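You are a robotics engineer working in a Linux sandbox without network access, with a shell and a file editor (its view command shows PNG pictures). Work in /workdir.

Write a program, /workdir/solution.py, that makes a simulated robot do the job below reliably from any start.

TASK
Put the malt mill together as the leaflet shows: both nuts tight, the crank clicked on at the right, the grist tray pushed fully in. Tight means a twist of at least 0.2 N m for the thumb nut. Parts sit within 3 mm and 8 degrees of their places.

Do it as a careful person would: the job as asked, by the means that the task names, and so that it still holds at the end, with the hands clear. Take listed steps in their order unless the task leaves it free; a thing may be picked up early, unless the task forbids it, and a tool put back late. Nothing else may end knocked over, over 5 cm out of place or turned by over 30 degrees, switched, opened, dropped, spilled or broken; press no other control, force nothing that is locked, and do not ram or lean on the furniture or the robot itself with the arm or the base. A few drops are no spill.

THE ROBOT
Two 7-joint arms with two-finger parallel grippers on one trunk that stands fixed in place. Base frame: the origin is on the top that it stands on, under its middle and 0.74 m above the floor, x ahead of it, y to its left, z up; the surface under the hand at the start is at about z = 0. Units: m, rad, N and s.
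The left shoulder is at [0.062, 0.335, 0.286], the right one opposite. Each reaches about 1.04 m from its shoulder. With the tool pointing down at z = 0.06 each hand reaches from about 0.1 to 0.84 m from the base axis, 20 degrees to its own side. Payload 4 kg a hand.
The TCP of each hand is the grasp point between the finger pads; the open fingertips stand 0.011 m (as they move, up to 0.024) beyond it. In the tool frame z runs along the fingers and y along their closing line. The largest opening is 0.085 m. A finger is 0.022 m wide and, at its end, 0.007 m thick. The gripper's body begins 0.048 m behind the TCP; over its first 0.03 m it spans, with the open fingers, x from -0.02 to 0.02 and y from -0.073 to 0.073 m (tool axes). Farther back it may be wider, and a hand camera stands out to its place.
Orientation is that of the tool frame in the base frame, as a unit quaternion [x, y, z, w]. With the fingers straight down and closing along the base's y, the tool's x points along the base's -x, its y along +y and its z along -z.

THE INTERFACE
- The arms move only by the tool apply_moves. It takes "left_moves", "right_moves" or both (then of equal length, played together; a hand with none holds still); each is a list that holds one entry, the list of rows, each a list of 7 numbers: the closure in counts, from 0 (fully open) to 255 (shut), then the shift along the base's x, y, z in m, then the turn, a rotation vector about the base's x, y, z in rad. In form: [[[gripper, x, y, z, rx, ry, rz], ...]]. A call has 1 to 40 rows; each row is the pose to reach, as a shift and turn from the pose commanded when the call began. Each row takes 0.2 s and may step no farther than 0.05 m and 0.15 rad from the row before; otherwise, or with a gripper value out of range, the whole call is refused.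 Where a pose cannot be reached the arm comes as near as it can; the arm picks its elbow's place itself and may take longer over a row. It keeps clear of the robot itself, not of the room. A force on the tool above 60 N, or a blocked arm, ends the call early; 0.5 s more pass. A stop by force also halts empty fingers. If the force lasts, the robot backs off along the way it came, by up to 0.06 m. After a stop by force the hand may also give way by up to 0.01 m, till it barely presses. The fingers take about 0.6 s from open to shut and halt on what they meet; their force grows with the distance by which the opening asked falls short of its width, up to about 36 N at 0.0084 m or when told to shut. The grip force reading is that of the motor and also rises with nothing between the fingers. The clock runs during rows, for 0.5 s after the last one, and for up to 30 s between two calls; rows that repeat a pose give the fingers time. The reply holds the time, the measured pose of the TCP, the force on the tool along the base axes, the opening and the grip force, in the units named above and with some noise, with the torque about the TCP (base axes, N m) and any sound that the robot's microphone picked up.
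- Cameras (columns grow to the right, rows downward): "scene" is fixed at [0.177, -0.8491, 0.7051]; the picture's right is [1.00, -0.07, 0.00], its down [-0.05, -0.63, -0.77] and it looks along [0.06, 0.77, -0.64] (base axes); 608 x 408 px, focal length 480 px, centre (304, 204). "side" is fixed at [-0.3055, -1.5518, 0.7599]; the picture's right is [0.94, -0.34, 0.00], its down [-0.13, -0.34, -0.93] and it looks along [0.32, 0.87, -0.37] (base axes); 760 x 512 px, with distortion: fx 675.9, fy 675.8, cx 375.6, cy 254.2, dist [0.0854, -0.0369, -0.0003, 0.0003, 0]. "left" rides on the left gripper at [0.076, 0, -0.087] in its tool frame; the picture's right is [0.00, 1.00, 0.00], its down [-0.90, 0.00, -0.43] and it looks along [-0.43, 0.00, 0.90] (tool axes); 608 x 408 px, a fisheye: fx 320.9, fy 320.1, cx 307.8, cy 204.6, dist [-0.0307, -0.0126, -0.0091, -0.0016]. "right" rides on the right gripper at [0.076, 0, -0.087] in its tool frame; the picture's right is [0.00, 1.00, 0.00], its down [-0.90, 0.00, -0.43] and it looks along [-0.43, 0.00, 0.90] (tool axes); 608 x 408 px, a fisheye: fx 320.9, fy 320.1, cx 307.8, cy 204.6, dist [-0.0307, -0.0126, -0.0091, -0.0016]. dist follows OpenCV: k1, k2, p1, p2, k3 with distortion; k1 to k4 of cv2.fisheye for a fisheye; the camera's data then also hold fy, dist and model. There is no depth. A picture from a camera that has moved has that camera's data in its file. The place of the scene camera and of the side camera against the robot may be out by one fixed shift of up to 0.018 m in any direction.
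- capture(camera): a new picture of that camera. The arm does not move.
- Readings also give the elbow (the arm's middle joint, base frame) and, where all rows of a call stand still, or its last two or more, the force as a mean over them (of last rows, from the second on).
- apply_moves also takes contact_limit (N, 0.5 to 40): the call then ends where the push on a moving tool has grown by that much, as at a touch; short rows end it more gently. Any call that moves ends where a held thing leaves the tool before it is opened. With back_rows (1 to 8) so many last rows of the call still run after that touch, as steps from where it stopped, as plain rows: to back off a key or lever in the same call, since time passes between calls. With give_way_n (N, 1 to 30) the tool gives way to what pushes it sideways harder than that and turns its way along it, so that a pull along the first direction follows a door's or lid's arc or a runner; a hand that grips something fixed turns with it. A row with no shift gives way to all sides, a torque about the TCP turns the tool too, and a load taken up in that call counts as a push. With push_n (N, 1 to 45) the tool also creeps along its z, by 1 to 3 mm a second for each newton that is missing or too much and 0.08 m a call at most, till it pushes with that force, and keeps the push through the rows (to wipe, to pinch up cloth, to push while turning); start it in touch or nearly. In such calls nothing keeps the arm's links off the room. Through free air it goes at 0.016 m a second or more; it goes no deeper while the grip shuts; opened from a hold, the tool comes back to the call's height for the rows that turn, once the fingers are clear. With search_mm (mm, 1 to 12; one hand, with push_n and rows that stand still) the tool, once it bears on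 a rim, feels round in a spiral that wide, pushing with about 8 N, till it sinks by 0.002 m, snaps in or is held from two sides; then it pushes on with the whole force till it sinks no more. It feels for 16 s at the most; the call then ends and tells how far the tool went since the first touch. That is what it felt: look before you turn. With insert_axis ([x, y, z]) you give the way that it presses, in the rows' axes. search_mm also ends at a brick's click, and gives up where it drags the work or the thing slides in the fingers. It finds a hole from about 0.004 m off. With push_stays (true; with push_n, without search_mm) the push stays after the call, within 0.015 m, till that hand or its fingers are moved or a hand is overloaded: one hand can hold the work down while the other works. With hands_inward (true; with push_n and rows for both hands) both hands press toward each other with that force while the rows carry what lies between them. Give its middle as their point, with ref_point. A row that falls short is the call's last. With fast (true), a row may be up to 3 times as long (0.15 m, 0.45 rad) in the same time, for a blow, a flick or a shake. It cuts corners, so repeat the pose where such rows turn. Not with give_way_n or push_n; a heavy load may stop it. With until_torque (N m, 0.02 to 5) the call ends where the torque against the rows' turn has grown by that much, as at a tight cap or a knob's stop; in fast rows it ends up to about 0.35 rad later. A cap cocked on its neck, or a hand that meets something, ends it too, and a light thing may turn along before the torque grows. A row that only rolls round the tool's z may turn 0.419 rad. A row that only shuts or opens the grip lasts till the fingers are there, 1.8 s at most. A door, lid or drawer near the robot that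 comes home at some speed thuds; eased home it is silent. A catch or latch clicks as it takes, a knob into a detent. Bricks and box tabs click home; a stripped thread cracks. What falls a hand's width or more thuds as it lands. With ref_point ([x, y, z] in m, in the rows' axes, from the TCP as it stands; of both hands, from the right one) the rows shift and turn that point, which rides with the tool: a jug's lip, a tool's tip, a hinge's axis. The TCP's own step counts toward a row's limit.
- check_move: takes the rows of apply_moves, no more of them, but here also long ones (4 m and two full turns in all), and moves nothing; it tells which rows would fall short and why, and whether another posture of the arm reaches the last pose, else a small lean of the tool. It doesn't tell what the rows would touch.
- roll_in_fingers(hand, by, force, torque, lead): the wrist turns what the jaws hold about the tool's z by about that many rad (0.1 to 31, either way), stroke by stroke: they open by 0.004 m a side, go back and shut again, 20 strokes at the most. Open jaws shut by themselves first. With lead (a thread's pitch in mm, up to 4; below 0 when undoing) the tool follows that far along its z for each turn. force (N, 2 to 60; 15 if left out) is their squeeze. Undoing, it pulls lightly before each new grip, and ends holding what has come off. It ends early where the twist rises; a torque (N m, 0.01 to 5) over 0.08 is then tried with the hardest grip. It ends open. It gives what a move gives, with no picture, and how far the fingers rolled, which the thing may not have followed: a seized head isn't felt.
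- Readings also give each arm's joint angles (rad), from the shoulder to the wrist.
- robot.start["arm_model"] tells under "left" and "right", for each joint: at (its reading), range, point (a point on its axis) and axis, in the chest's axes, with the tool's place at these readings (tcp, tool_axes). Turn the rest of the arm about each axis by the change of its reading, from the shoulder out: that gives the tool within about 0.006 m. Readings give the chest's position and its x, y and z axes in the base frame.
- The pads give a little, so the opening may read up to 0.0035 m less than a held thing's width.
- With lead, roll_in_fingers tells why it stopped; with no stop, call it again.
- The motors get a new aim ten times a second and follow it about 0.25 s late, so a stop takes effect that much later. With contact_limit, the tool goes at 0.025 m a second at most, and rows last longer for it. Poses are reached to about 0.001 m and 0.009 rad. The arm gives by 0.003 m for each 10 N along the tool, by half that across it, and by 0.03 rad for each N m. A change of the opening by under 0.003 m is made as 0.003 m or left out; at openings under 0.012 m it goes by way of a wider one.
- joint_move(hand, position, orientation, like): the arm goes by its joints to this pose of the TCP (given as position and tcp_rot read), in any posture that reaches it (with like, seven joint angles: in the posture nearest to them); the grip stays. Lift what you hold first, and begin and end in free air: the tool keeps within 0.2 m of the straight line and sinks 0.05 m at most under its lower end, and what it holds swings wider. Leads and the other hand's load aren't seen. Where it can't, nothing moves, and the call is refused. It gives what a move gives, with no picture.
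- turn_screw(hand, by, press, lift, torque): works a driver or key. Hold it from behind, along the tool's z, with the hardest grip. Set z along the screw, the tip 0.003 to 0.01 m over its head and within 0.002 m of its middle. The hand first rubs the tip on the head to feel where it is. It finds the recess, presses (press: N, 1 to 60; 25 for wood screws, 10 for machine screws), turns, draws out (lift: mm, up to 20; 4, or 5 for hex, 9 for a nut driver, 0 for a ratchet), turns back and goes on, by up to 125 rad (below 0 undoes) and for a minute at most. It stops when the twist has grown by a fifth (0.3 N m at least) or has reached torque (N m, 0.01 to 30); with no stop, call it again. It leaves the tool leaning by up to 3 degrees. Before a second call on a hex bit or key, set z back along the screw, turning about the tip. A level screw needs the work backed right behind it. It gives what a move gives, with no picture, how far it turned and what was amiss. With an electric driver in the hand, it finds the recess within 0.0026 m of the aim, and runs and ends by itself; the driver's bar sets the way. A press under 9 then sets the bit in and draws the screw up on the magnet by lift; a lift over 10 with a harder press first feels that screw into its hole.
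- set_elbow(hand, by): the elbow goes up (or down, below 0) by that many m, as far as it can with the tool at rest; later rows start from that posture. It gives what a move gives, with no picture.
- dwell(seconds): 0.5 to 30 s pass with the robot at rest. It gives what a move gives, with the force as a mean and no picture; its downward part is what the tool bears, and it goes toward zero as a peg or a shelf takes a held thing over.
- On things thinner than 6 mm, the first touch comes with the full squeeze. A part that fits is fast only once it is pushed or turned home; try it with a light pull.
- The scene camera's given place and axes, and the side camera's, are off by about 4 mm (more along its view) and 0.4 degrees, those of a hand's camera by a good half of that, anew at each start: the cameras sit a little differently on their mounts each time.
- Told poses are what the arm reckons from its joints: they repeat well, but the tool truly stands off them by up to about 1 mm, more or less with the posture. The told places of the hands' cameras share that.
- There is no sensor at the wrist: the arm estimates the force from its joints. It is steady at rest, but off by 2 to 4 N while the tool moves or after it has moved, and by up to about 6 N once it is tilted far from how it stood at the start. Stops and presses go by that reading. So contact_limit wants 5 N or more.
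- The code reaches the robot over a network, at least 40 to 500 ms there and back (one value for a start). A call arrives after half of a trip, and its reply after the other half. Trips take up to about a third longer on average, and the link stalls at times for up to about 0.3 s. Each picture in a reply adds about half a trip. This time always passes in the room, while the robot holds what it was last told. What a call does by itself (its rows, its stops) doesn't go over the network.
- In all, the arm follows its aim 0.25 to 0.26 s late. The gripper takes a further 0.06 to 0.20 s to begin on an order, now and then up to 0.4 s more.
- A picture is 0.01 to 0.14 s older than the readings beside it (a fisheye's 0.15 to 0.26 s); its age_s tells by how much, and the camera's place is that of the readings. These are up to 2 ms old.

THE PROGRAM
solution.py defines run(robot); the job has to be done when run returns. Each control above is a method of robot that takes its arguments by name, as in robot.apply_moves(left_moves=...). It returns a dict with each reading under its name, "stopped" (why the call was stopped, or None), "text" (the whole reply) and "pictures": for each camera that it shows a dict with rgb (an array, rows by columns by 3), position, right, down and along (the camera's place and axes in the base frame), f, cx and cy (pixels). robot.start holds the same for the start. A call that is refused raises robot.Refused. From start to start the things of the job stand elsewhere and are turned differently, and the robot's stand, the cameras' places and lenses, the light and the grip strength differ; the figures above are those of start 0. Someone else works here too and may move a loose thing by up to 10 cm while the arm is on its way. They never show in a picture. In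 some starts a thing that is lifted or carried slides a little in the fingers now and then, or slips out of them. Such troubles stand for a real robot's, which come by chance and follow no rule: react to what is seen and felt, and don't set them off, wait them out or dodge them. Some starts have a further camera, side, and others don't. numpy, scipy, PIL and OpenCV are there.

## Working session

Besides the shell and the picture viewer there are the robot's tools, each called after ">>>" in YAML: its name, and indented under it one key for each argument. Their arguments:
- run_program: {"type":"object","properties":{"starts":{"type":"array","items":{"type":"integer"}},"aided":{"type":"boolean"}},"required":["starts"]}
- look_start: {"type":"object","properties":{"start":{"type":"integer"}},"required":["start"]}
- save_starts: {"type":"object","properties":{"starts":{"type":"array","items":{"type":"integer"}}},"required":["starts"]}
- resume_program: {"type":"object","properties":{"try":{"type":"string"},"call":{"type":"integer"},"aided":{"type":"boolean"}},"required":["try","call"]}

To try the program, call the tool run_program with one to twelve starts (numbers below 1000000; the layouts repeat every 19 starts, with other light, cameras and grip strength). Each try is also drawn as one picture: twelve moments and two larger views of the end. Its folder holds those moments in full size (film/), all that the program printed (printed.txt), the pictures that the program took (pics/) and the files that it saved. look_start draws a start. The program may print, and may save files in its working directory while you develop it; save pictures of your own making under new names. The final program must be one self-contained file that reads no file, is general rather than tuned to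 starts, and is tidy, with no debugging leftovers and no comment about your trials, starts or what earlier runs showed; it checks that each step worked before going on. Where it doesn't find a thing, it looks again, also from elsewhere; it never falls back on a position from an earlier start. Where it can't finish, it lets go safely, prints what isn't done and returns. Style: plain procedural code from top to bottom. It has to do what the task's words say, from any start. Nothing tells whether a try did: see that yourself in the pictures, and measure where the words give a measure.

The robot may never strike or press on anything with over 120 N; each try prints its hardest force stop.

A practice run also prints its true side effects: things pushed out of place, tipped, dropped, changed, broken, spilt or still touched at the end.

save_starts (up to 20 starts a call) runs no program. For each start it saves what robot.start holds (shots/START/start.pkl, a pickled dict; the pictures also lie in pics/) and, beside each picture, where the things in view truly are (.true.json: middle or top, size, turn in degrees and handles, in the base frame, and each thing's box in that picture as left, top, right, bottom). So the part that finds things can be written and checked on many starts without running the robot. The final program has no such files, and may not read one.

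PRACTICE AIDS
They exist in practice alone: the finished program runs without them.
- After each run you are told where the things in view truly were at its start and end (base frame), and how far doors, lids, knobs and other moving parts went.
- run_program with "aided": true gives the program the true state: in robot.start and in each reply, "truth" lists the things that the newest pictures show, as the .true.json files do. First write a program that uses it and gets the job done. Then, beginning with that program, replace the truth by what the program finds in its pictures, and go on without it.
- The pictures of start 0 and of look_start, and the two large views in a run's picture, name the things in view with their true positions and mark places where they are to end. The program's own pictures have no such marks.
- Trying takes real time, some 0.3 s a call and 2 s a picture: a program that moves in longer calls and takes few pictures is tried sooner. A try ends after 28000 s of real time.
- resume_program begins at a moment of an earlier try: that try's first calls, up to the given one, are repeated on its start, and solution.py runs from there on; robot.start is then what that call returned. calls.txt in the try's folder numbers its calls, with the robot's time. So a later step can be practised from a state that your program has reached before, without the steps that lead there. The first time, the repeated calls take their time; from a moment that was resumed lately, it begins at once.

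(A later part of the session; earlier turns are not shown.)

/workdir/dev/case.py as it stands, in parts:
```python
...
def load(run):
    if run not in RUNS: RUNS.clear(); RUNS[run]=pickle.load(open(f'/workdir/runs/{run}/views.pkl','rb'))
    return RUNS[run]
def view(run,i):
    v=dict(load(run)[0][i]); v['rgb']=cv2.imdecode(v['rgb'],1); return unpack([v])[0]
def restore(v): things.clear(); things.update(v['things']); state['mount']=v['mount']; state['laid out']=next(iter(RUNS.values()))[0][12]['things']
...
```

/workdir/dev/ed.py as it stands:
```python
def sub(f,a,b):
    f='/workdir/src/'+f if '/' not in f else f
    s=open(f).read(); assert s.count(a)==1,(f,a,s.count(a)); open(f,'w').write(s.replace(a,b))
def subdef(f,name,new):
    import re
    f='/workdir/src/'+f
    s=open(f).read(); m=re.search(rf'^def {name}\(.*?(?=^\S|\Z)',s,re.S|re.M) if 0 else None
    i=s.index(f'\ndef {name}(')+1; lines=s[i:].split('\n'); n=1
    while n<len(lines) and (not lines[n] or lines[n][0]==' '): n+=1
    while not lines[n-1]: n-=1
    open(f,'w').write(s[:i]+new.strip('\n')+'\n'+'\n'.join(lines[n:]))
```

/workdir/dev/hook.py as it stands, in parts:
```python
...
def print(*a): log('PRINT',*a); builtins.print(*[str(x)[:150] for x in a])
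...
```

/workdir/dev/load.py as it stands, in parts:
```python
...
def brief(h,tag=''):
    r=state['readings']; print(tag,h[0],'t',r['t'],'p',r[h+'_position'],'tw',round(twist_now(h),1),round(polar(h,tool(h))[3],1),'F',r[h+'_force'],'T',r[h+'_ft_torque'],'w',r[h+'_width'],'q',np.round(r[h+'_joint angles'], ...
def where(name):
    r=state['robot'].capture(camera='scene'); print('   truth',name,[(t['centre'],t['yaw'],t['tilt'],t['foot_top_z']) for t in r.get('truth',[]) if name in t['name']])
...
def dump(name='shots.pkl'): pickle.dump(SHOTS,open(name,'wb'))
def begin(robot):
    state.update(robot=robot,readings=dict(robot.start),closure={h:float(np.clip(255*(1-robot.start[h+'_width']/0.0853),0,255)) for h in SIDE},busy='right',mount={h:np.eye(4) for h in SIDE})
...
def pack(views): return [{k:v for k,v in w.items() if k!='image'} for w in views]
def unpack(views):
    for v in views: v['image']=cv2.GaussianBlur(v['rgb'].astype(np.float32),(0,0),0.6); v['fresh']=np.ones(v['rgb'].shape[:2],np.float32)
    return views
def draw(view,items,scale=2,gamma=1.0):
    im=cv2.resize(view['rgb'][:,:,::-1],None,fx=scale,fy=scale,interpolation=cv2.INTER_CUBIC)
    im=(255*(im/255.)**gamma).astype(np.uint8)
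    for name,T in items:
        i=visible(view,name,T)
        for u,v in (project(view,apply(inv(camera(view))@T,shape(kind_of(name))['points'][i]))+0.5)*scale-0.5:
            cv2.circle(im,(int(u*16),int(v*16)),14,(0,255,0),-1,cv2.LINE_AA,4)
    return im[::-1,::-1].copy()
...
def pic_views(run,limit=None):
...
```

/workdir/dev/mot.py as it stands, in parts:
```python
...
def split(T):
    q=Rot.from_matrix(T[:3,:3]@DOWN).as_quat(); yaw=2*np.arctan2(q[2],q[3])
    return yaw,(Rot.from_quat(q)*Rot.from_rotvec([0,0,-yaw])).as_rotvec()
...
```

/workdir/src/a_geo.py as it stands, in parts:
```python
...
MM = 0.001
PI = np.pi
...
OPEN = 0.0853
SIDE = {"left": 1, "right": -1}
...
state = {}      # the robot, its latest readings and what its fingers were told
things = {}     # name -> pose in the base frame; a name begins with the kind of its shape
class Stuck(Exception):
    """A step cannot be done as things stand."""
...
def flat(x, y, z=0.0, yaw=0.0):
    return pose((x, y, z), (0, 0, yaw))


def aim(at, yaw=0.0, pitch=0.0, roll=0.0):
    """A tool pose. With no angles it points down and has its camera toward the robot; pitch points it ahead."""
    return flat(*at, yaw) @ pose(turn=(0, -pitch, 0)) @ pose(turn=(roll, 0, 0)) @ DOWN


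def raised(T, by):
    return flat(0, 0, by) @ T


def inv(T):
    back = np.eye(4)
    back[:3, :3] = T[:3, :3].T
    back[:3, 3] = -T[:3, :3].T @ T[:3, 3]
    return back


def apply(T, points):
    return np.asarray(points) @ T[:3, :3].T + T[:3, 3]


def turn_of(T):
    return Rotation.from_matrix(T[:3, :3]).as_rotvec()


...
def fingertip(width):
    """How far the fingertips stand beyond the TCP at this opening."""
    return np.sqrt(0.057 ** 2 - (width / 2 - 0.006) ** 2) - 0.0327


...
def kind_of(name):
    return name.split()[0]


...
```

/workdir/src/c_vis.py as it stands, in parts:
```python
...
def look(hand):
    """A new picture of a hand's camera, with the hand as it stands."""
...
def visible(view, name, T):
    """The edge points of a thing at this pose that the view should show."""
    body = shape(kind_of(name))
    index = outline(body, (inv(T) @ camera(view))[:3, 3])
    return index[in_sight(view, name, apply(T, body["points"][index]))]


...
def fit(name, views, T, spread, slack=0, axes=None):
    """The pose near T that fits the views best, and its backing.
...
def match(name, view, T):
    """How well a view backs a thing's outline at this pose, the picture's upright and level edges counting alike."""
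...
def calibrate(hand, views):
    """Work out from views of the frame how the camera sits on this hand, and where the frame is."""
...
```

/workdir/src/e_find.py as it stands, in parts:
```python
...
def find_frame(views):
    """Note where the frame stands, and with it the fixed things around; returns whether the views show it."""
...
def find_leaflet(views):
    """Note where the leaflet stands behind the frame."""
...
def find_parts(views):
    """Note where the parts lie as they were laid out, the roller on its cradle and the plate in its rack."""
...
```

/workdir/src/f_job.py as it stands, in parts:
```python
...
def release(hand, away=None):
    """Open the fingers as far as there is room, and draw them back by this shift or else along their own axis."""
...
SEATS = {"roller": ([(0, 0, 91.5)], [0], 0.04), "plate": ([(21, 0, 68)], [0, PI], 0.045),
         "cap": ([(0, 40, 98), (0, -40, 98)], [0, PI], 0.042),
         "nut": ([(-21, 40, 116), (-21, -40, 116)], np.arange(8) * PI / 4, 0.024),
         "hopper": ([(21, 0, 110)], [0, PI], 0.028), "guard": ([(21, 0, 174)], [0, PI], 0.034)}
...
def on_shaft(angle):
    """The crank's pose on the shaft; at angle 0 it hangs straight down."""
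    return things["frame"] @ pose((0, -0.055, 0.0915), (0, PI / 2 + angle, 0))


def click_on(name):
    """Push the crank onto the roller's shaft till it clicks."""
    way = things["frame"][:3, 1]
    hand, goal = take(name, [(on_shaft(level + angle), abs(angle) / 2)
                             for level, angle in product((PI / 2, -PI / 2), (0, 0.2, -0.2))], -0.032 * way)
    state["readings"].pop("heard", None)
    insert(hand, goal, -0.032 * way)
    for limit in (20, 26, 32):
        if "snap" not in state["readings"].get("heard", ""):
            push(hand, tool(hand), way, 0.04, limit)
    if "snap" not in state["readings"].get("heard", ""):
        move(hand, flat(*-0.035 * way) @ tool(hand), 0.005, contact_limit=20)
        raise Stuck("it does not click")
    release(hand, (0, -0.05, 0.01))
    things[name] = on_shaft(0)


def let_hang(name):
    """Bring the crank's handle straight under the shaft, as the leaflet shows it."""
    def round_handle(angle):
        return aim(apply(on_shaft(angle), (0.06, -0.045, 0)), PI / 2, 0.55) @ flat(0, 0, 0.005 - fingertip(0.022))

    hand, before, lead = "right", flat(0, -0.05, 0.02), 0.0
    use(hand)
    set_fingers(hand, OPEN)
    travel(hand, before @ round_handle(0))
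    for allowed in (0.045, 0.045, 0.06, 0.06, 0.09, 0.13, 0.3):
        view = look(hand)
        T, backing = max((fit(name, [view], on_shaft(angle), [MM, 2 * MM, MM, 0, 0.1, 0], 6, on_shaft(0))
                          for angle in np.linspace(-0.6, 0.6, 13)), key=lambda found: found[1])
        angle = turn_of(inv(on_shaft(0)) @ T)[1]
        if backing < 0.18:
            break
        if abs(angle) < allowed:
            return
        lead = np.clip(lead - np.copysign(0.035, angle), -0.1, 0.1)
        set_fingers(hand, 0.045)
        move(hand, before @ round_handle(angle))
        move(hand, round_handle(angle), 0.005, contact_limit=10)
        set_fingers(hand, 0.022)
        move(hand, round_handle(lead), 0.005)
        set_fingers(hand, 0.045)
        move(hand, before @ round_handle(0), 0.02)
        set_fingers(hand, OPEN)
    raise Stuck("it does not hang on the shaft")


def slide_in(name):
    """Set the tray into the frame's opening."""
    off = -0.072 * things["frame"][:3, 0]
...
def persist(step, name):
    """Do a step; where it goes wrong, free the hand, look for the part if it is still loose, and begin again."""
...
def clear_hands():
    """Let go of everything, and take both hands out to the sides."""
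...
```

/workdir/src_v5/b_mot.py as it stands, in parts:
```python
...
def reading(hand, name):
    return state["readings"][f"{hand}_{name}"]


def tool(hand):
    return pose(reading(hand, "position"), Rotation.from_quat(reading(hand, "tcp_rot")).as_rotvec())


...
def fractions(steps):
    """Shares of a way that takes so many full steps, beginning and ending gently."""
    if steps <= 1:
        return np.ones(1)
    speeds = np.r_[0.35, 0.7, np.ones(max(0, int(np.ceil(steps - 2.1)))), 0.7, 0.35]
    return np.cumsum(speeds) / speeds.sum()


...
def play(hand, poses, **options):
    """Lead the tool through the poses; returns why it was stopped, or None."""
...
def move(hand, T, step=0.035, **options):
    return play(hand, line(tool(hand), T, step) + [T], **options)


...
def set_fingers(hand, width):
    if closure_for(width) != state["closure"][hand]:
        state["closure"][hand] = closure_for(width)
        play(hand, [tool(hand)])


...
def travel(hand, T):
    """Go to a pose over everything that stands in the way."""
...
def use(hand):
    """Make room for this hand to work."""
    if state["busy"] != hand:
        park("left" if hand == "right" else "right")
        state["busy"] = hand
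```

```bash
cd /workdir; cat > dev/mkstate.py <<'E'
# mkstate.py run : survey replayed from a try's pictures, all parts but tray on their seats -> /tmp/state_RUN.pkl
exec(open('/workdir/dev/load.py').read())
import sys
for run in sys.argv[1:]:
    V=pic_views(run); things.clear(); things['trunk']=np.eye(4); state['mount']={h:np.eye(4) for h in SIDE}
    hi=V[:6]; find_frame(hi); find_leaflet(hi); calibrate('right',hi[4:]+V[6:9]); calibrate('left',hi[1:3]+V[9:12]); find_leaflet(hi); find_parts(hi)
    laid=dict(things)
    for n in list(things):
        if kind_of(n) in SEATS:
            things[n]=things['frame']@flat(*np.array(SEATS[kind_of(n)][0][n.endswith('2')])*MM*[1,1,110/116 if 'nut' in n else 1])
    things['crank']=on_shaft(0)
    pickle.dump((things,state['mount'],laid,pack(hi)),open(f'/workdir/dev/state_{run}.pkl','wb'))
    for v in V[-16:-11]+V[-1:]:
        if v['hand']!='right' or v['tool'][2,3]>0.07: continue
        fs=[fit('crank',[v],on_shaft(a),[MM,2*MM,MM,0,0.1,0],6,on_shaft(0)) for a in np.linspace(-2,2,41)]
        print(run,v['id'],' '.join(f'{100*b:.0f}' for _,b in fs),'|',np.degrees(turn_of(inv(on_shaft(0))@max(fs,key=lambda f:f[1])[0])[1]).round(1))
E
python3 dev/mkstate.py 033_start169 & python3 dev/mkstate.py 033_start163; wait
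cat > dev/hang1.py <<'E'
exec(open('/workdir/dev/case.py').read().split("if __name__")[0])
for run in sys.argv[1:]:
    V=load(run)[0]
    for i,v in enumerate(V):
        if sum(f[0]=='crank' for f in v['fits'])==13:
            v=view(run,i); restore(v); A=np.linspace(-2,2,41)
            fs=[fit('crank',[v],on_shaft(a),[MM,2*MM,MM,0,0.1,0],6,on_shaft(0)) for a in A]
            b=np.array([f[1] for f in fs]); k=b.argmax(); far=np.where(abs(A-A[k])>0.25,b,0)
            m=np.array([match('crank',v,f[0]) for f in fs]); j=m.argmax(); farm=np.where(abs(A-A[j])>0.25,m,0)
            print(run[4:],i,f'{A[k]:.1f} {b[k]:.2f} next {A[far.argmax()]:.1f} {far.max():.2f}   match {A[j]:.1f} {m[j]:.2f} next {A[farm.argmax()]:.1f} {farm.max():.2f}')
            break
E
ls -d runs/03[12]_start* | xargs -n1 basename | xargs -n6 -P4 python3 dev/hang1.py
```

```text
033_start163 480 24 20 23 16 49 49 18 21 29 15 13 14 16 8 7 9 7 10 10 8 7 9 9 10 14 8 7 9 7 7 9 10 15 11 15 19 19 15 27 27 28 | -90.0
033_start163 482 26 21 19 20 49 49 18 21 21 16 14 16 9 9 7 9 9 10 9 9 7 8 9 13 16 10 8 10 10 8 9 10 11 15 20 15 12 21 24 25 27 | -89.8
033_start163 488 24 23 20 16 46 46 17 23 25 15 13 13 15 8 7 8 10 10 9 8 6 7 10 11 15 8 8 9 7 7 9 11 13 11 20 15 14 20 31 26 26 | -90.0
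033_start163 557 23 19 18 16 43 43 18 20 25 15 12 15 14 7 6 7 8 9 8 7 7 6 9 11 15 8 8 9 7 7 8 9 11 13 14 12 11 20 21 25 25 | -89.8
033_start169 385 25 26 22 17 49 50 16 26 22 20 16 17 17 10 12 11 8 11 11 12 11 10 12 16 17 12 10 11 11 11 13 12 13 13 21 20 22 26 26 26 29 | -91.0
033_start169 395 26 26 21 29 53 51 17 23 23 20 15 19 17 12 11 10 13 12 12 12 12 13 14 13 16 10 10 12 10 11 13 13 14 16 21 21 17 27 27 30 29 | -91.0
033_start169 397 28 27 23 22 52 46 18 28 27 21 15 20 19 10 12 10 12 15 12 13 12 11 14 15 17 11 11 13 11 12 13 14 16 16 22 18 23 32 32 30 33 | -91.0
033_start169 403 24 24 21 18 52 46 13 24 25 19 16 17 18 10 12 11 11 12 13 12 12 14 12 13 18 14 11 11 10 10 12 14 12 16 19 20 20 30 25 24 29 | -91.1
033_start169 409 25 24 23 20 50 50 17 22 28 20 14 16 18 9 12 10 12 12 12 11 12 13 12 14 17 10 11 12 9 12 12 11 17 16 19 18 18 27 26 28 30 | -91.1
033_start169 482 28 28 25 20 50 50 19 27 27 21 15 17 20 10 12 15 12 12 14 13 12 15 13 14 11 13 12 12 12 13 14 14 14 14 21 19 25 30 29 27 32 | -91.1
start145 42 0.2 0.36 next -1.7 0.31   match 0.2 0.45 next 1.8 0.41
start146 93 0.1 0.38 next 2.0 0.29   match 0.0 0.47 next 2.0 0.34
start147 63 0.1 0.35 next -1.7 0.25   match 0.0 0.44 next 1.8 0.34
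start148 70 0.0 0.40 next 2.0 0.36   match -0.1 0.52 next -2.0 0.37
start149 159 0.1 0.34 next 1.9 0.33   match 0.2 0.45 next 1.7 0.42
start150 42 0.1 0.38 next 2.0 0.33   match 0.2 0.50 next 1.7 0.44
start151 42 0.1 0.36 next 1.8 0.30   match 0.2 0.49 next 1.8 0.40
start152 56 0.1 0.39 next -1.1 0.22   match 0.0 0.50 next -1.1 0.31
start153 42 0.0 0.32 next 1.8 0.26   match 0.1 0.42 next 1.7 0.39
start154 43 0.1 0.38 next -1.7 0.31   match 0.1 0.48 next -1.7 0.38
start155 63 0.0 0.27 next -1.8 0.25   match 0.1 0.38 next 1.8 0.34
start156 42 0.1 0.37 next -1.7 0.33   match 0.2 0.48 next -1.7 0.39
start157 42 0.1 0.33 next 2.0 0.25   match 0.1 0.42 next -1.2 0.33
start158 53 0.2 0.37 next -2.0 0.34   match 0.2 0.45 next -2.0 0.37
start159 43 -0.1 0.31 next -1.2 0.19   match 0.1 0.40 next -1.2 0.26
start160 52 0.2 0.33 next -1.7 0.32   match 0.3 0.43 next -1.7 0.38
start161 72 0.0 0.32 next 1.7 0.23   match 0.0 0.43 next 1.7 0.36
start138 52 0.1 0.36 next 1.8 0.33   match 0.2 0.45 next 1.8 0.44
start139 55 0.1 0.35 next 1.8 0.29   match 0.1 0.48 next 1.7 0.40
start140 62 -1.8 0.42 next 0.1 0.41   match 0.1 0.54 next 1.8 0.51
start141 42 0.1 0.39 next 2.0 0.38   match 0.1 0.52 next 2.0 0.44
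start142 43 0.2 0.37 next 2.0 0.32   match 0.2 0.48 next -1.7 0.38
start143 53 0.2 0.41 next -2.0 0.34   match 0.3 0.50 next 1.8 0.40
```

```bash
cd /workdir; cat > dev/hang1.py <<'E'
exec(open('/workdir/dev/case.py').read().split("if __name__")[0])
def test(tag,v):
    A=np.linspace(-1.9,1.9,39)
    fs=[fit('crank',[v],on_shaft(a),[MM,2*MM,MM,0,0.1,0],6,on_shaft(0)) for a in A]
    b=np.array([f[1] for f in fs]); n=np.array([len(visible(v,'crank',f[0])) for f in fs]); out=[]
    for s in (b*n/n.max(),b*np.sqrt(n/n.max())):
        k=s.argmax(); far=np.where(abs(A-A[k])>0.25,s,0); out.append(f'{A[k]:.1f} {s[k]:.2f} next {A[far.argmax()]:.1f} {far.max():.2f} x{s[k]/far.max():.2f}')
    print(tag,'   '.join(out),n[[0,3,9,19,35]])
for run in sys.argv[1:]:
    if run.startswith('033'):
        th,state['mount'],_,_=pickle.load(open(f'/workdir/dev/state_{run}.pkl','rb')); things.clear(); things.update(th)
        for v in pic_views(run)[-13::6]: test(run,v)
        continue
    V=load(run)[0]
    for i,v in enumerate(V):
        if sum(f[0]=='crank' for f in v['fits'])==13:
            v=view(run,i); restore(v); test(run[4:],v); break
E
(ls -d runs/03[12]_start* | xargs -n1 basename; echo 033_start163 033_start169) | xargs -n7 -P4 python3 dev/hang1.py
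```

```text
start138 0.1 0.31 next -0.8 0.17 x1.89   0.1 0.33 next -1.4 0.18 x1.83 [ 25  60 126 124  58]
start139 0.1 0.31 next 0.5 0.17 x1.81   0.1 0.33 next 1.4 0.19 x1.75 [ 23  55 123 124  61]
start140 0.1 0.36 next 0.4 0.21 x1.77   0.1 0.39 next -1.8 0.24 x1.63 [ 22  56 122 124  59]
start141 0.1 0.34 next -1.5 0.21 x1.67   0.1 0.36 next -1.5 0.23 x1.59 [ 32  73 131 130  86]
start142 0.2 0.32 next -1.1 0.16 x2.00   0.2 0.34 next -1.4 0.20 x1.68 [ 19  53 120 122  63]
start143 0.2 0.41 next -1.4 0.17 x2.36   0.2 0.41 next -1.4 0.20 x2.09 [ 24  62 127 125  62]
start145 0.2 0.32 next -1.2 0.19 x1.71   0.2 0.34 next -1.2 0.20 x1.65 [ 23  62 129 125  57]
start146 0.1 0.33 next -1.2 0.18 x1.82   0.1 0.35 next -1.2 0.21 x1.68 [ 18  52 123 122  66]
start147 0.1 0.30 next 0.4 0.16 x1.93   0.1 0.32 next 0.4 0.17 x1.94 [ 26  64 131 126  65]
start148 0.0 0.36 next 0.4 0.21 x1.71   0.0 0.38 next 0.3 0.22 x1.71 [ 20  60 115 124  65]
start149 0.1 0.30 next 0.4 0.16 x1.82   0.1 0.32 next 0.4 0.17 x1.82 [ 24  56 115 124  68]
start150 0.1 0.33 next -1.2 0.21 x1.59   0.1 0.36 next -1.2 0.23 x1.54 [ 25  60 130 125  62]
start151 0.1 0.32 next 0.5 0.18 x1.76   0.1 0.34 next 0.5 0.18 x1.87 [ 25  62 123 124  65]
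start152 0.1 0.34 next 0.4 0.19 x1.84   0.1 0.37 next 0.4 0.20 x1.83 [ 17  57 120 122  63]
start153 0.0 0.28 next 0.3 0.16 x1.71   0.0 0.30 next -1.4 0.18 x1.66 [ 22  58 124 124  59]
start154 0.1 0.34 next 0.5 0.18 x1.90   0.1 0.36 next -1.7 0.18 x1.99 [ 19  60 121 122  59]
start155 0.0 0.24 next -1.2 0.18 x1.33   0.0 0.25 next -1.2 0.20 x1.29 [ 23  58 127 125  69]
start156 0.1 0.33 next 0.5 0.17 x1.97   0.1 0.35 next -1.7 0.17 x2.05 [ 18  56 119 122  61]
start157 0.1 0.28 next -0.8 0.18 x1.59   0.1 0.30 next -1.2 0.20 x1.50 [ 18  52 115 122  62]
start158 0.2 0.32 next -0.1 0.13 x2.40   0.2 0.35 next -0.1 0.15 x2.38 [ 15  51 117 121  56]
start159 -0.1 0.27 next -1.2 0.16 x1.69   -0.1 0.29 next -1.2 0.17 x1.67 [ 24  61 129 126  61]
start160 0.2 0.29 next -1.2 0.17 x1.73   0.2 0.31 next -1.4 0.19 x1.60 [ 19  56 120 122  58]
start161 0.0 0.28 next 0.3 0.18 x1.61   0.0 0.30 next 0.3 0.19 x1.61 [ 23  57 120 124  69]
033_start163 -1.5 0.21 next -1.2 0.17 x1.23   -1.5 0.32 next -1.2 0.19 x1.71 [ 23  61 125 124  65]
033_start163 -1.2 0.21 next -1.6 0.20 x1.02   -1.6 0.31 next -1.2 0.23 x1.34 [ 53  59 123 122  65]
033_start163 -1.2 0.19 next -1.6 0.19 x1.01   -1.6 0.28 next -1.2 0.22 x1.31 [ 23  61 124 124  65]
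033_start169 -1.6 0.23 next -1.2 0.21 x1.09   -1.6 0.35 next -1.2 0.23 x1.51 [ 28  65 129 128  69]
033_start169 -1.5 0.23 next -1.2 0.20 x1.13   -1.5 0.35 next -1.2 0.22 x1.57 [ 27  62 127 128  69]
033_start169 -1.3 0.23 next -1.6 0.22 x1.03   -1.5 0.33 next -1.2 0.24 x1.36 [ 28  64 126 128  70]
```

```bash
cd /workdir; cp solution.py dev/solution_033.py; cat > solution.py <<'E'
exec(open('/workdir/dev/load.py').read())
def run(robot):
    th,mount,laid,hi=pickle.load(open('/workdir/dev/state_033_start169.pkl','rb'))
    things.update(th); begin(robot); state.update(mount=mount,load=None,shift={h:np.eye(4) for h in SIDE})
    def round_handle(angle):
        return aim(apply(on_shaft(angle), (0.06, -0.045, 0)), PI / 2, 0.55) @ flat(0, 0, 0.005 - fingertip(0.022))
    hand='right'; V=[]; brief(hand,'start'); before=flat(0,-0.05,0.02)
    def views():
        set_fingers(hand,OPEN)
        for sh in ((0,-0.05,0.11),(0,-0.03,0.10),(0,-0.08,0.13),(0,-0.05,0.08)):
            move(hand,flat(*sh)@round_handle(0)); V.append(look(hand))
        pickle.dump(pack(V),open('v.pkl','wb'))
    views(); where('crank'); where('roller'); where('plate'); where('cap')
    a0=-1.59
    set_fingers(hand,0.045); move(hand,before@round_handle(a0)); move(hand,round_handle(a0),0.005,contact_limit=10); brief(hand,'at')
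    set_fingers(hand,0.019); brief(hand,'grip'); print(reading(hand,'grip_force')); where('crank')
    for a in (-1.5,-1.4,-1.2,-1.0):
        move(hand,round_handle(a),0.005,contact_limit=12); brief(hand,f'{a}'); where('crank')
    set_fingers(hand,0.06); where('crank'); move(hand,before@round_handle(-1.0),0.02); where('crank'); where('roller'); where('plate')
    views(); where('crank')
E
```

```text
(no output)
```

>>> resume_program:
  try: "033_start169"
  call: 341
  aided: true

```text
start 169: the program ran to its end; ended at 775 s after 42 calls; force stops 0; side effects: none; picture: runs/034_start169/film.png
truly, at the start (base frame, m): fluted roller middle [0.446, -0.291, 0.023], turned 180.0 degrees; crush plate middle [0.265, -0.16, 0.032], turned -90.0 degrees; bearing cap middle [0.258, 0.04, 0.006], turned -18.0 degrees; bearing cap middle [0.412, -0.168, 0.006], turned -8.0 degrees; hopper middle [0.515, 0.263, 0.042], turned 129.0 degrees; finger guard middle [0.178, 0.164, 0.014], turned 160.0 degrees; grist tray middle [0.273, -0.396, 0.02], turned 127.0 degrees; thumb nut middle [0.224, -0.025, 0.007], turned -38.0 degrees; thumb nut middle [0.357, 0.074, 0.007], turned 9.0 degrees; crank middle [0.182, -0.23, 0.011], turned 34.0 degrees; leaflet middle [0.612, -0.043, 0.133], turned -90.0 degrees; drilled pipe middle [0.392, -0.494, 0.017], turned -90.0 degrees; stop end middle [0.27, -0.495, 0.019], turned -90.0 degrees; drilled pipe middle [0.392, -0.544, 0.017], turned -90.0 degrees; stop end middle [0.27, -0.545, 0.019], turned -90.0 degrees
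truly, at the end (base frame, m): fluted roller middle [0.397, -0.041, 0.092], turned 180.0 degrees; crush plate middle [0.418, -0.03, 0.096], turned -90.0 degrees; bearing cap middle [0.397, 0.009, 0.104], turned 91.0 degrees; bearing cap middle [0.397, -0.07, 0.104], turned 90.0 degrees; hopper middle [0.419, -0.03, 0.152], turned -90.0 degrees; finger guard middle [0.418, -0.029, 0.188], turned -90.0 degrees; grist tray middle [0.273, -0.396, 0.02], turned 127.0 degrees; thumb nut middle [0.376, -0.07, 0.117], turned 130.0 degrees; thumb nut middle [0.376, 0.01, 0.117], turned 176.0 degrees; crank middle [0.409, -0.117, 0.064], turned 0.0 degrees; leaflet middle [0.612, -0.043, 0.133], turned -90.0 degrees; drilled pipe middle [0.392, -0.494, 0.017], turned -90.0 degrees; stop end middle [0.27, -0.495, 0.019], turned -90.0 degrees; drilled pipe middle [0.392, -0.544, 0.017], turned -90.0 degrees; stop end middle [0.27, -0.545, 0.019], turned -90.0 degrees; drilled pipe middle [0.392, -0.594, 0.017], turned -90.0 degrees
start r t 741.6 p [0.3975, -0.1894, 0.068] tw -1.5 -1.5 F [-0.9, -0.8, 0.7] T [0.28, 0.09, -0.22] w 0.0851 q [-0.4  0.7 -0.5  2.2 -0.7  0.4 -0.9]  
   truth crank [([0.428, -0.117, 0.093], 0.0, 90, [0.081, 0.105])]
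   truth roller [([0.397, -0.04, 0.092], 0.0, 90, [0.073, 0.11])]
   truth plate [([0.418, -0.03, 0.096], -90.0, 0, [0.068, 0.124])]
   truth cap [([0.397, 0.009, 0.104], 91.0, 0, [0.098, 0.11]), ([0.397, -0.07, 0.104], 90.0, 0, [0.098, 0.11])]
at r t 755.2 p [0.4567, -0.1391, 0.1097] tw -1.7 -1.7 F [-2.4, 0.6, -1.6] T [0.29, -0.18, -0.38] w 0.0451 q [-0.2  0.6 -0.4  2.  -0.6  0.6 -1.2]  
grip r t 756.2 p [0.4574, -0.1402, 0.1094] tw -1.7 -1.6 F [0.2, -1.7, -1.1] T [0.28, -0.07, -0.27] w 0.022 q [-0.2  0.6 -0.4  2.  -0.6  0.6 -1.2]  
7.9
   truth crank [([0.427, -0.117, 0.092], 0.0, 90, [0.081, 0.104])]
-1.5 r t 757.8 p [0.4574, -0.1396, 0.1035] tw -1.7 -1.7 F [0.6, -4.2, 0.5] T [0.3, 0.0, -0.07] w 0.022 q [-0.2  0.6 -0.4  2.  -0.6  0.6 -1.2]  
   truth crank [([0.427, -0.117, 0.09], 0.0, 90, [0.076, 0.104])]
-1.4 r t 759.5 p [0.4568, -0.1398, 0.0983] tw -1.7 -1.7 F [2.1, -2.9, 1.4] T [0.22, 0.03, -0.15] w 0.0217 q [-0.2  0.7 -0.4  2.  -0.6  0.6 -1.2]  
   truth crank [([0.426, -0.117, 0.088], 0.0, 90, [0.071, 0.104])]
-1.2 r t 761.4 p [0.4539, -0.1397, 0.0862] tw -1.7 -1.7 F [2.8, -2.8, 2.1] T [0.11, 0.12, -0.2] w 0.022 q [-0.2  0.7 -0.4  2.  -0.6  0.5 -1.2]  
   truth crank [([0.425, -0.117, 0.082], 0.0, 90, [0.059, 0.106])]
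-1.0 r t 763.2 p [0.4496, -0.14, 0.0738] tw -1.7 -1.7 F [5.5, -4.0, 0.3] T [0.26, -0.02, -0.17] w 0.0217 q [-0.2  0.7 -0.5  2.  -0.6  0.5 -1.1]  
   truth crank [([0.423, -0.117, 0.077], 0.0, 90, [0.048, 0.107])]
   truth crank [([0.409, -0.117, 0.064], 0.0, 90, [0.022, 0.106])]
   truth crank [([0.409, -0.117, 0.064], 0.0, 90, [0.022, 0.106])]
   truth roller [([0.397, -0.041, 0.092], 180.0, 90, [0.069, 0.115])]
   truth plate [([0.418, -0.03, 0.096], -90.0, 0, [0.068, 0.124])]
   truth crank [([0.409, -0.117, 0.064], 0.0, 90, [0.022, 0.106])]
```

```bash
cd /workdir; cat > /tmp/t.py <<'E'
exec(open('/workdir/dev/load.py').read())
th,state['mount'],_,_=pickle.load(open('/workdir/dev/state_033_start169.pkl','rb')); things.update(th)
V=unpack(pickle.load(open('/workdir/runs/034_start169/v.pkl','rb'))); ims=[]
for v in V:
    A=np.linspace(-1.9,1.9,39)
    fs=[fit('crank',[v],on_shaft(a),[MM,2*MM,MM,0,0.1,0],6,on_shaft(0)) for a in A]
    b=np.array([f[1] for f in fs]); n=np.array([len(visible(v,'crank',f[0])) for f in fs]); out=[]
    for s in (b,b*np.sqrt(n/n.max())):
        k=s.argmax(); far=np.where(abs(A-A[k])>0.25,s,0); out.append(f'{turn_of(inv(on_shaft(0))@fs[k][0])[1]:.3f} {s[k]:.2f} next {A[far.argmax()]:.1f} {far.max():.2f} x{s[k]/far.max():.2f}')
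    print('   '.join(out),n[[0,3,9,19,35]]); ims.append(draw(v,[('crank',fs[k][0])],1,0.7)[:300,150:460])
cv2.imwrite('/workdir/pics/v.png',np.vstack([np.hstack(ims[:4]),np.hstack(ims[4:])]))
E
python3 /tmp/t.py
```

```text
-1.583 0.45 next -1.9 0.23 x1.90   -1.583 0.44 next -1.8 0.22 x1.96 [176 189 194 172 186]
-1.587 0.43 next -1.9 0.22 x1.95   -1.587 0.43 next -1.9 0.20 x2.11 [161 189 192 170 186]
-1.588 0.47 next -0.7 0.21 x2.26   -1.588 0.47 next -0.7 0.21 x2.22 [180 189 193 172 186]
-1.586 0.46 next -1.9 0.24 x1.92   -1.586 0.41 next 0.5 0.21 x1.91 [137 148 190 170 154]
-0.411 0.43 next 0.5 0.20 x2.16   -0.411 0.42 next 0.5 0.20 x2.16 [175 189 193 189 186]
-0.412 0.42 next -1.8 0.21 x1.98   -0.412 0.42 next -1.8 0.20 x2.04 [165 187 192 188 184]
-0.409 0.42 next -0.7 0.24 x1.75   -0.409 0.41 next -0.7 0.24 x1.73 [182 189 193 189 186]
-0.413 0.39 next -1.7 0.31 x1.27   -0.413 0.39 next -1.7 0.27 x1.45 [137 144 188 169 151]
```

View /workdir/pics/v.png

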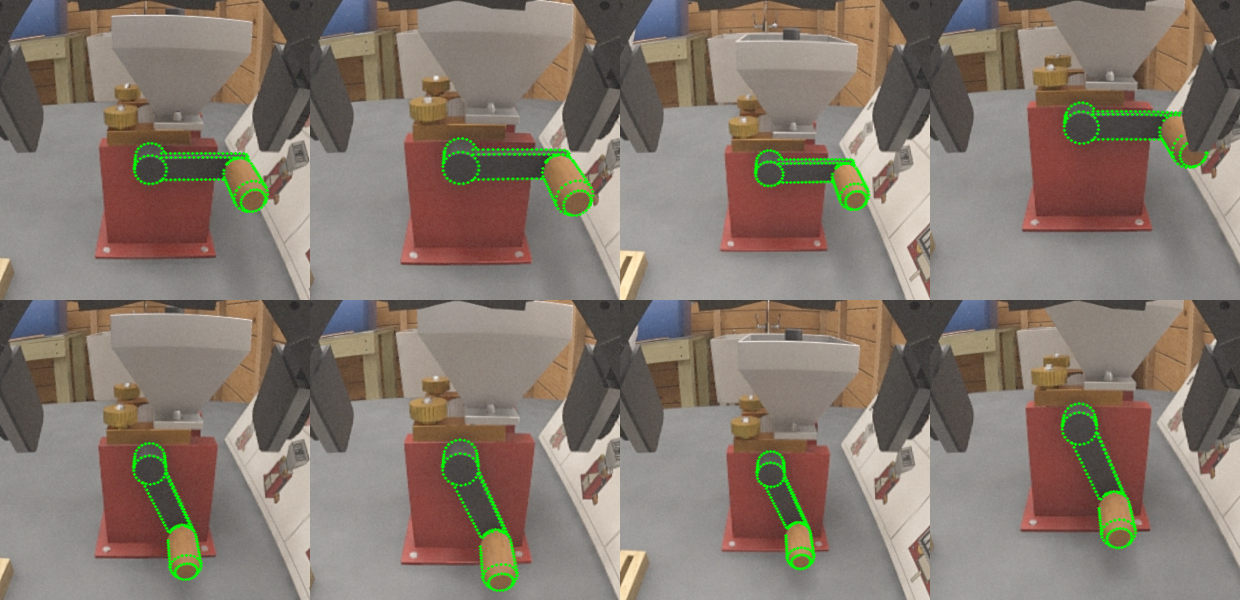

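```bash
cd /workdir; cat > /tmp/e.py <<'E'
exec(open('/workdir/dev/ed.py').read())
sub('f_job.py','''    release(hand, (0, -0.05, 0.01))
    things[name] = on_shaft(0)
''','''    release(hand, (0, -0.05, 0.01))
''')
subdef('f_job.py','let_hang','''
def let_hang(name):
    """Make sure that the crank is on the shaft, and ease its handle straight under it, as the leaflet shows it."""
    def round_handle(angle):
        return aim(apply(on_shaft(angle), (0.06, -0.045, 0)), PI / 2, 0.55) @ flat(0, 0, 0.005 - fingertip(0.022))

    hand, before, lead = "right", flat(0, -0.05, 0.02), 0.0
    lookout = raised(before @ round_handle(0), 0.1)
    use(hand)
    set_fingers(hand, OPEN)
    travel(hand, lookout)
    for allowed in (0.045, 0.045, 0.06, 0.06, 0.09, 0.13, PI):
        view = look(hand)
        T, backing = max((fit(name, [view], on_shaft(angle), [MM, 2 * MM, MM, 0, 0.1, 0], 6, on_shaft(0))
                          for angle in np.linspace(-1.8, 1.8, 37)), key=lambda found: found[1])
        if backing < 0.2:
            raise Stuck("it is not seen on the shaft")
        things[name], angle = T, turn_of(inv(on_shaft(0)) @ T)[1]
        if abs(angle) < allowed:
            return
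        lead = np.clip(lead - np.copysign(0.035, angle), -0.1, 0.1)
        set_fingers(hand, 0.045)
        move(hand, before @ round_handle(angle))
        move(hand, round_handle(angle), 0.005, contact_limit=10)
        set_fingers(hand, 0.022 if abs(angle) < 0.6 else 0.019)
        angles = angle + (lead - angle) * fractions(abs(lead - angle) / 0.08)
        play(hand, [round_handle(at) for at in (*angles, lead)], contact_limit=20)
        set_fingers(hand, 0.045)
        move(hand, before @ tool(hand), 0.02)
        set_fingers(hand, OPEN)
        move(hand, lookout)
''')
E
python3 /tmp/e.py; cat > solution.py <<'E'
exec(open('/workdir/dev/hook.py').read())
def _run(robot):
    th,mount,laid,hi=pickle.load(open('/workdir/dev/state_033_start169.pkl','rb'))
    things.update(th); begin(robot); state.update(mount=mount,load=None,shift={h:np.eye(4) for h in SIDE}); state['laid out']=laid; state['overview']=unpack(hi)
    things['crank']=on_shaft(-PI/2); move('right',raised(tool('right'),0.05))
    persist(let_hang,'crank'); where('crank'); persist(slide_in,'tray'); persist(push_home,'tray'); clear_hands()
E
```

```text
(no output)
```

>>> resume_program:
  try: "033_start169"
  call: 341
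  aided: true

```text
start 169: the program ran to its end; ended at 840 s after 54 calls; force stops 0; side effects: none; picture: runs/035_start169/film.png
truly, at the start (base frame, m): fluted roller middle [0.446, -0.291, 0.023], turned 180.0 degrees; crush plate middle [0.265, -0.16, 0.032], turned -90.0 degrees; bearing cap middle [0.258, 0.04, 0.006], turned -18.0 degrees; bearing cap middle [0.412, -0.168, 0.006], turned -8.0 degrees; hopper middle [0.515, 0.263, 0.042], turned 129.0 degrees; finger guard middle [0.178, 0.164, 0.014], turned 160.0 degrees; grist tray middle [0.273, -0.396, 0.02], turned 127.0 degrees; thumb nut middle [0.224, -0.025, 0.007], turned -38.0 degrees; thumb nut middle [0.357, 0.074, 0.007], turned 9.0 degrees; crank middle [0.182, -0.23, 0.011], turned 34.0 degrees; leaflet middle [0.612, -0.043, 0.133], turned -90.0 degrees; drilled pipe middle [0.392, -0.494, 0.017], turned -90.0 degrees; stop end middle [0.27, -0.495, 0.019], turned -90.0 degrees; drilled pipe middle [0.392, -0.544, 0.017], turned -90.0 degrees; stop end middle [0.27, -0.545, 0.019], turned -90.0 degrees
truly, at the end (base frame, m): fluted roller middle [0.397, -0.041, 0.092], turned 180.0 degrees; bearing cap middle [0.397, 0.009, 0.104], turned 91.0 degrees; bearing cap middle [0.397, -0.07, 0.104], turned 90.0 degrees; hopper middle [0.419, -0.03, 0.152], turned -90.0 degrees; finger guard middle [0.418, -0.029, 0.188], turned -90.0 degrees; grist tray middle [0.385, -0.031, 0.024], turned -90.0 degrees; thumb nut middle [0.376, -0.07, 0.117], turned 130.0 degrees; thumb nut middle [0.376, 0.01, 0.117], turned 176.0 degrees; crank middle [0.397, -0.117, 0.062], turned 170.0 degrees; stop end middle [0.27, -0.595, 0.019], turned -90.0 degrees; stop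 end middle [0.27, -0.545, 0.019], turned -90.0 degrees; stop end middle [0.27, -0.495, 0.019], turned -90.0 degrees; drilled pipe middle [0.392, -0.594, 0.017], turned -90.0 degrees; drilled pipe middle [0.392, -0.544, 0.017], turned -90.0 degrees; drilled pipe middle [0.392, -0.494, 0.017], turned -90.0 degrees; four-way tee middle [0.431, -0.77, 0.022], turned -90.0 degrees
   truth crank [([0.396, -0.117, 0.062], 174.0, 90, [0.021, 0.103])]
```

```bash
cd /workdir; echo "exec(open('/workdir/dev/hook.py').read())" > solution.py
```

```text
(no output)
```

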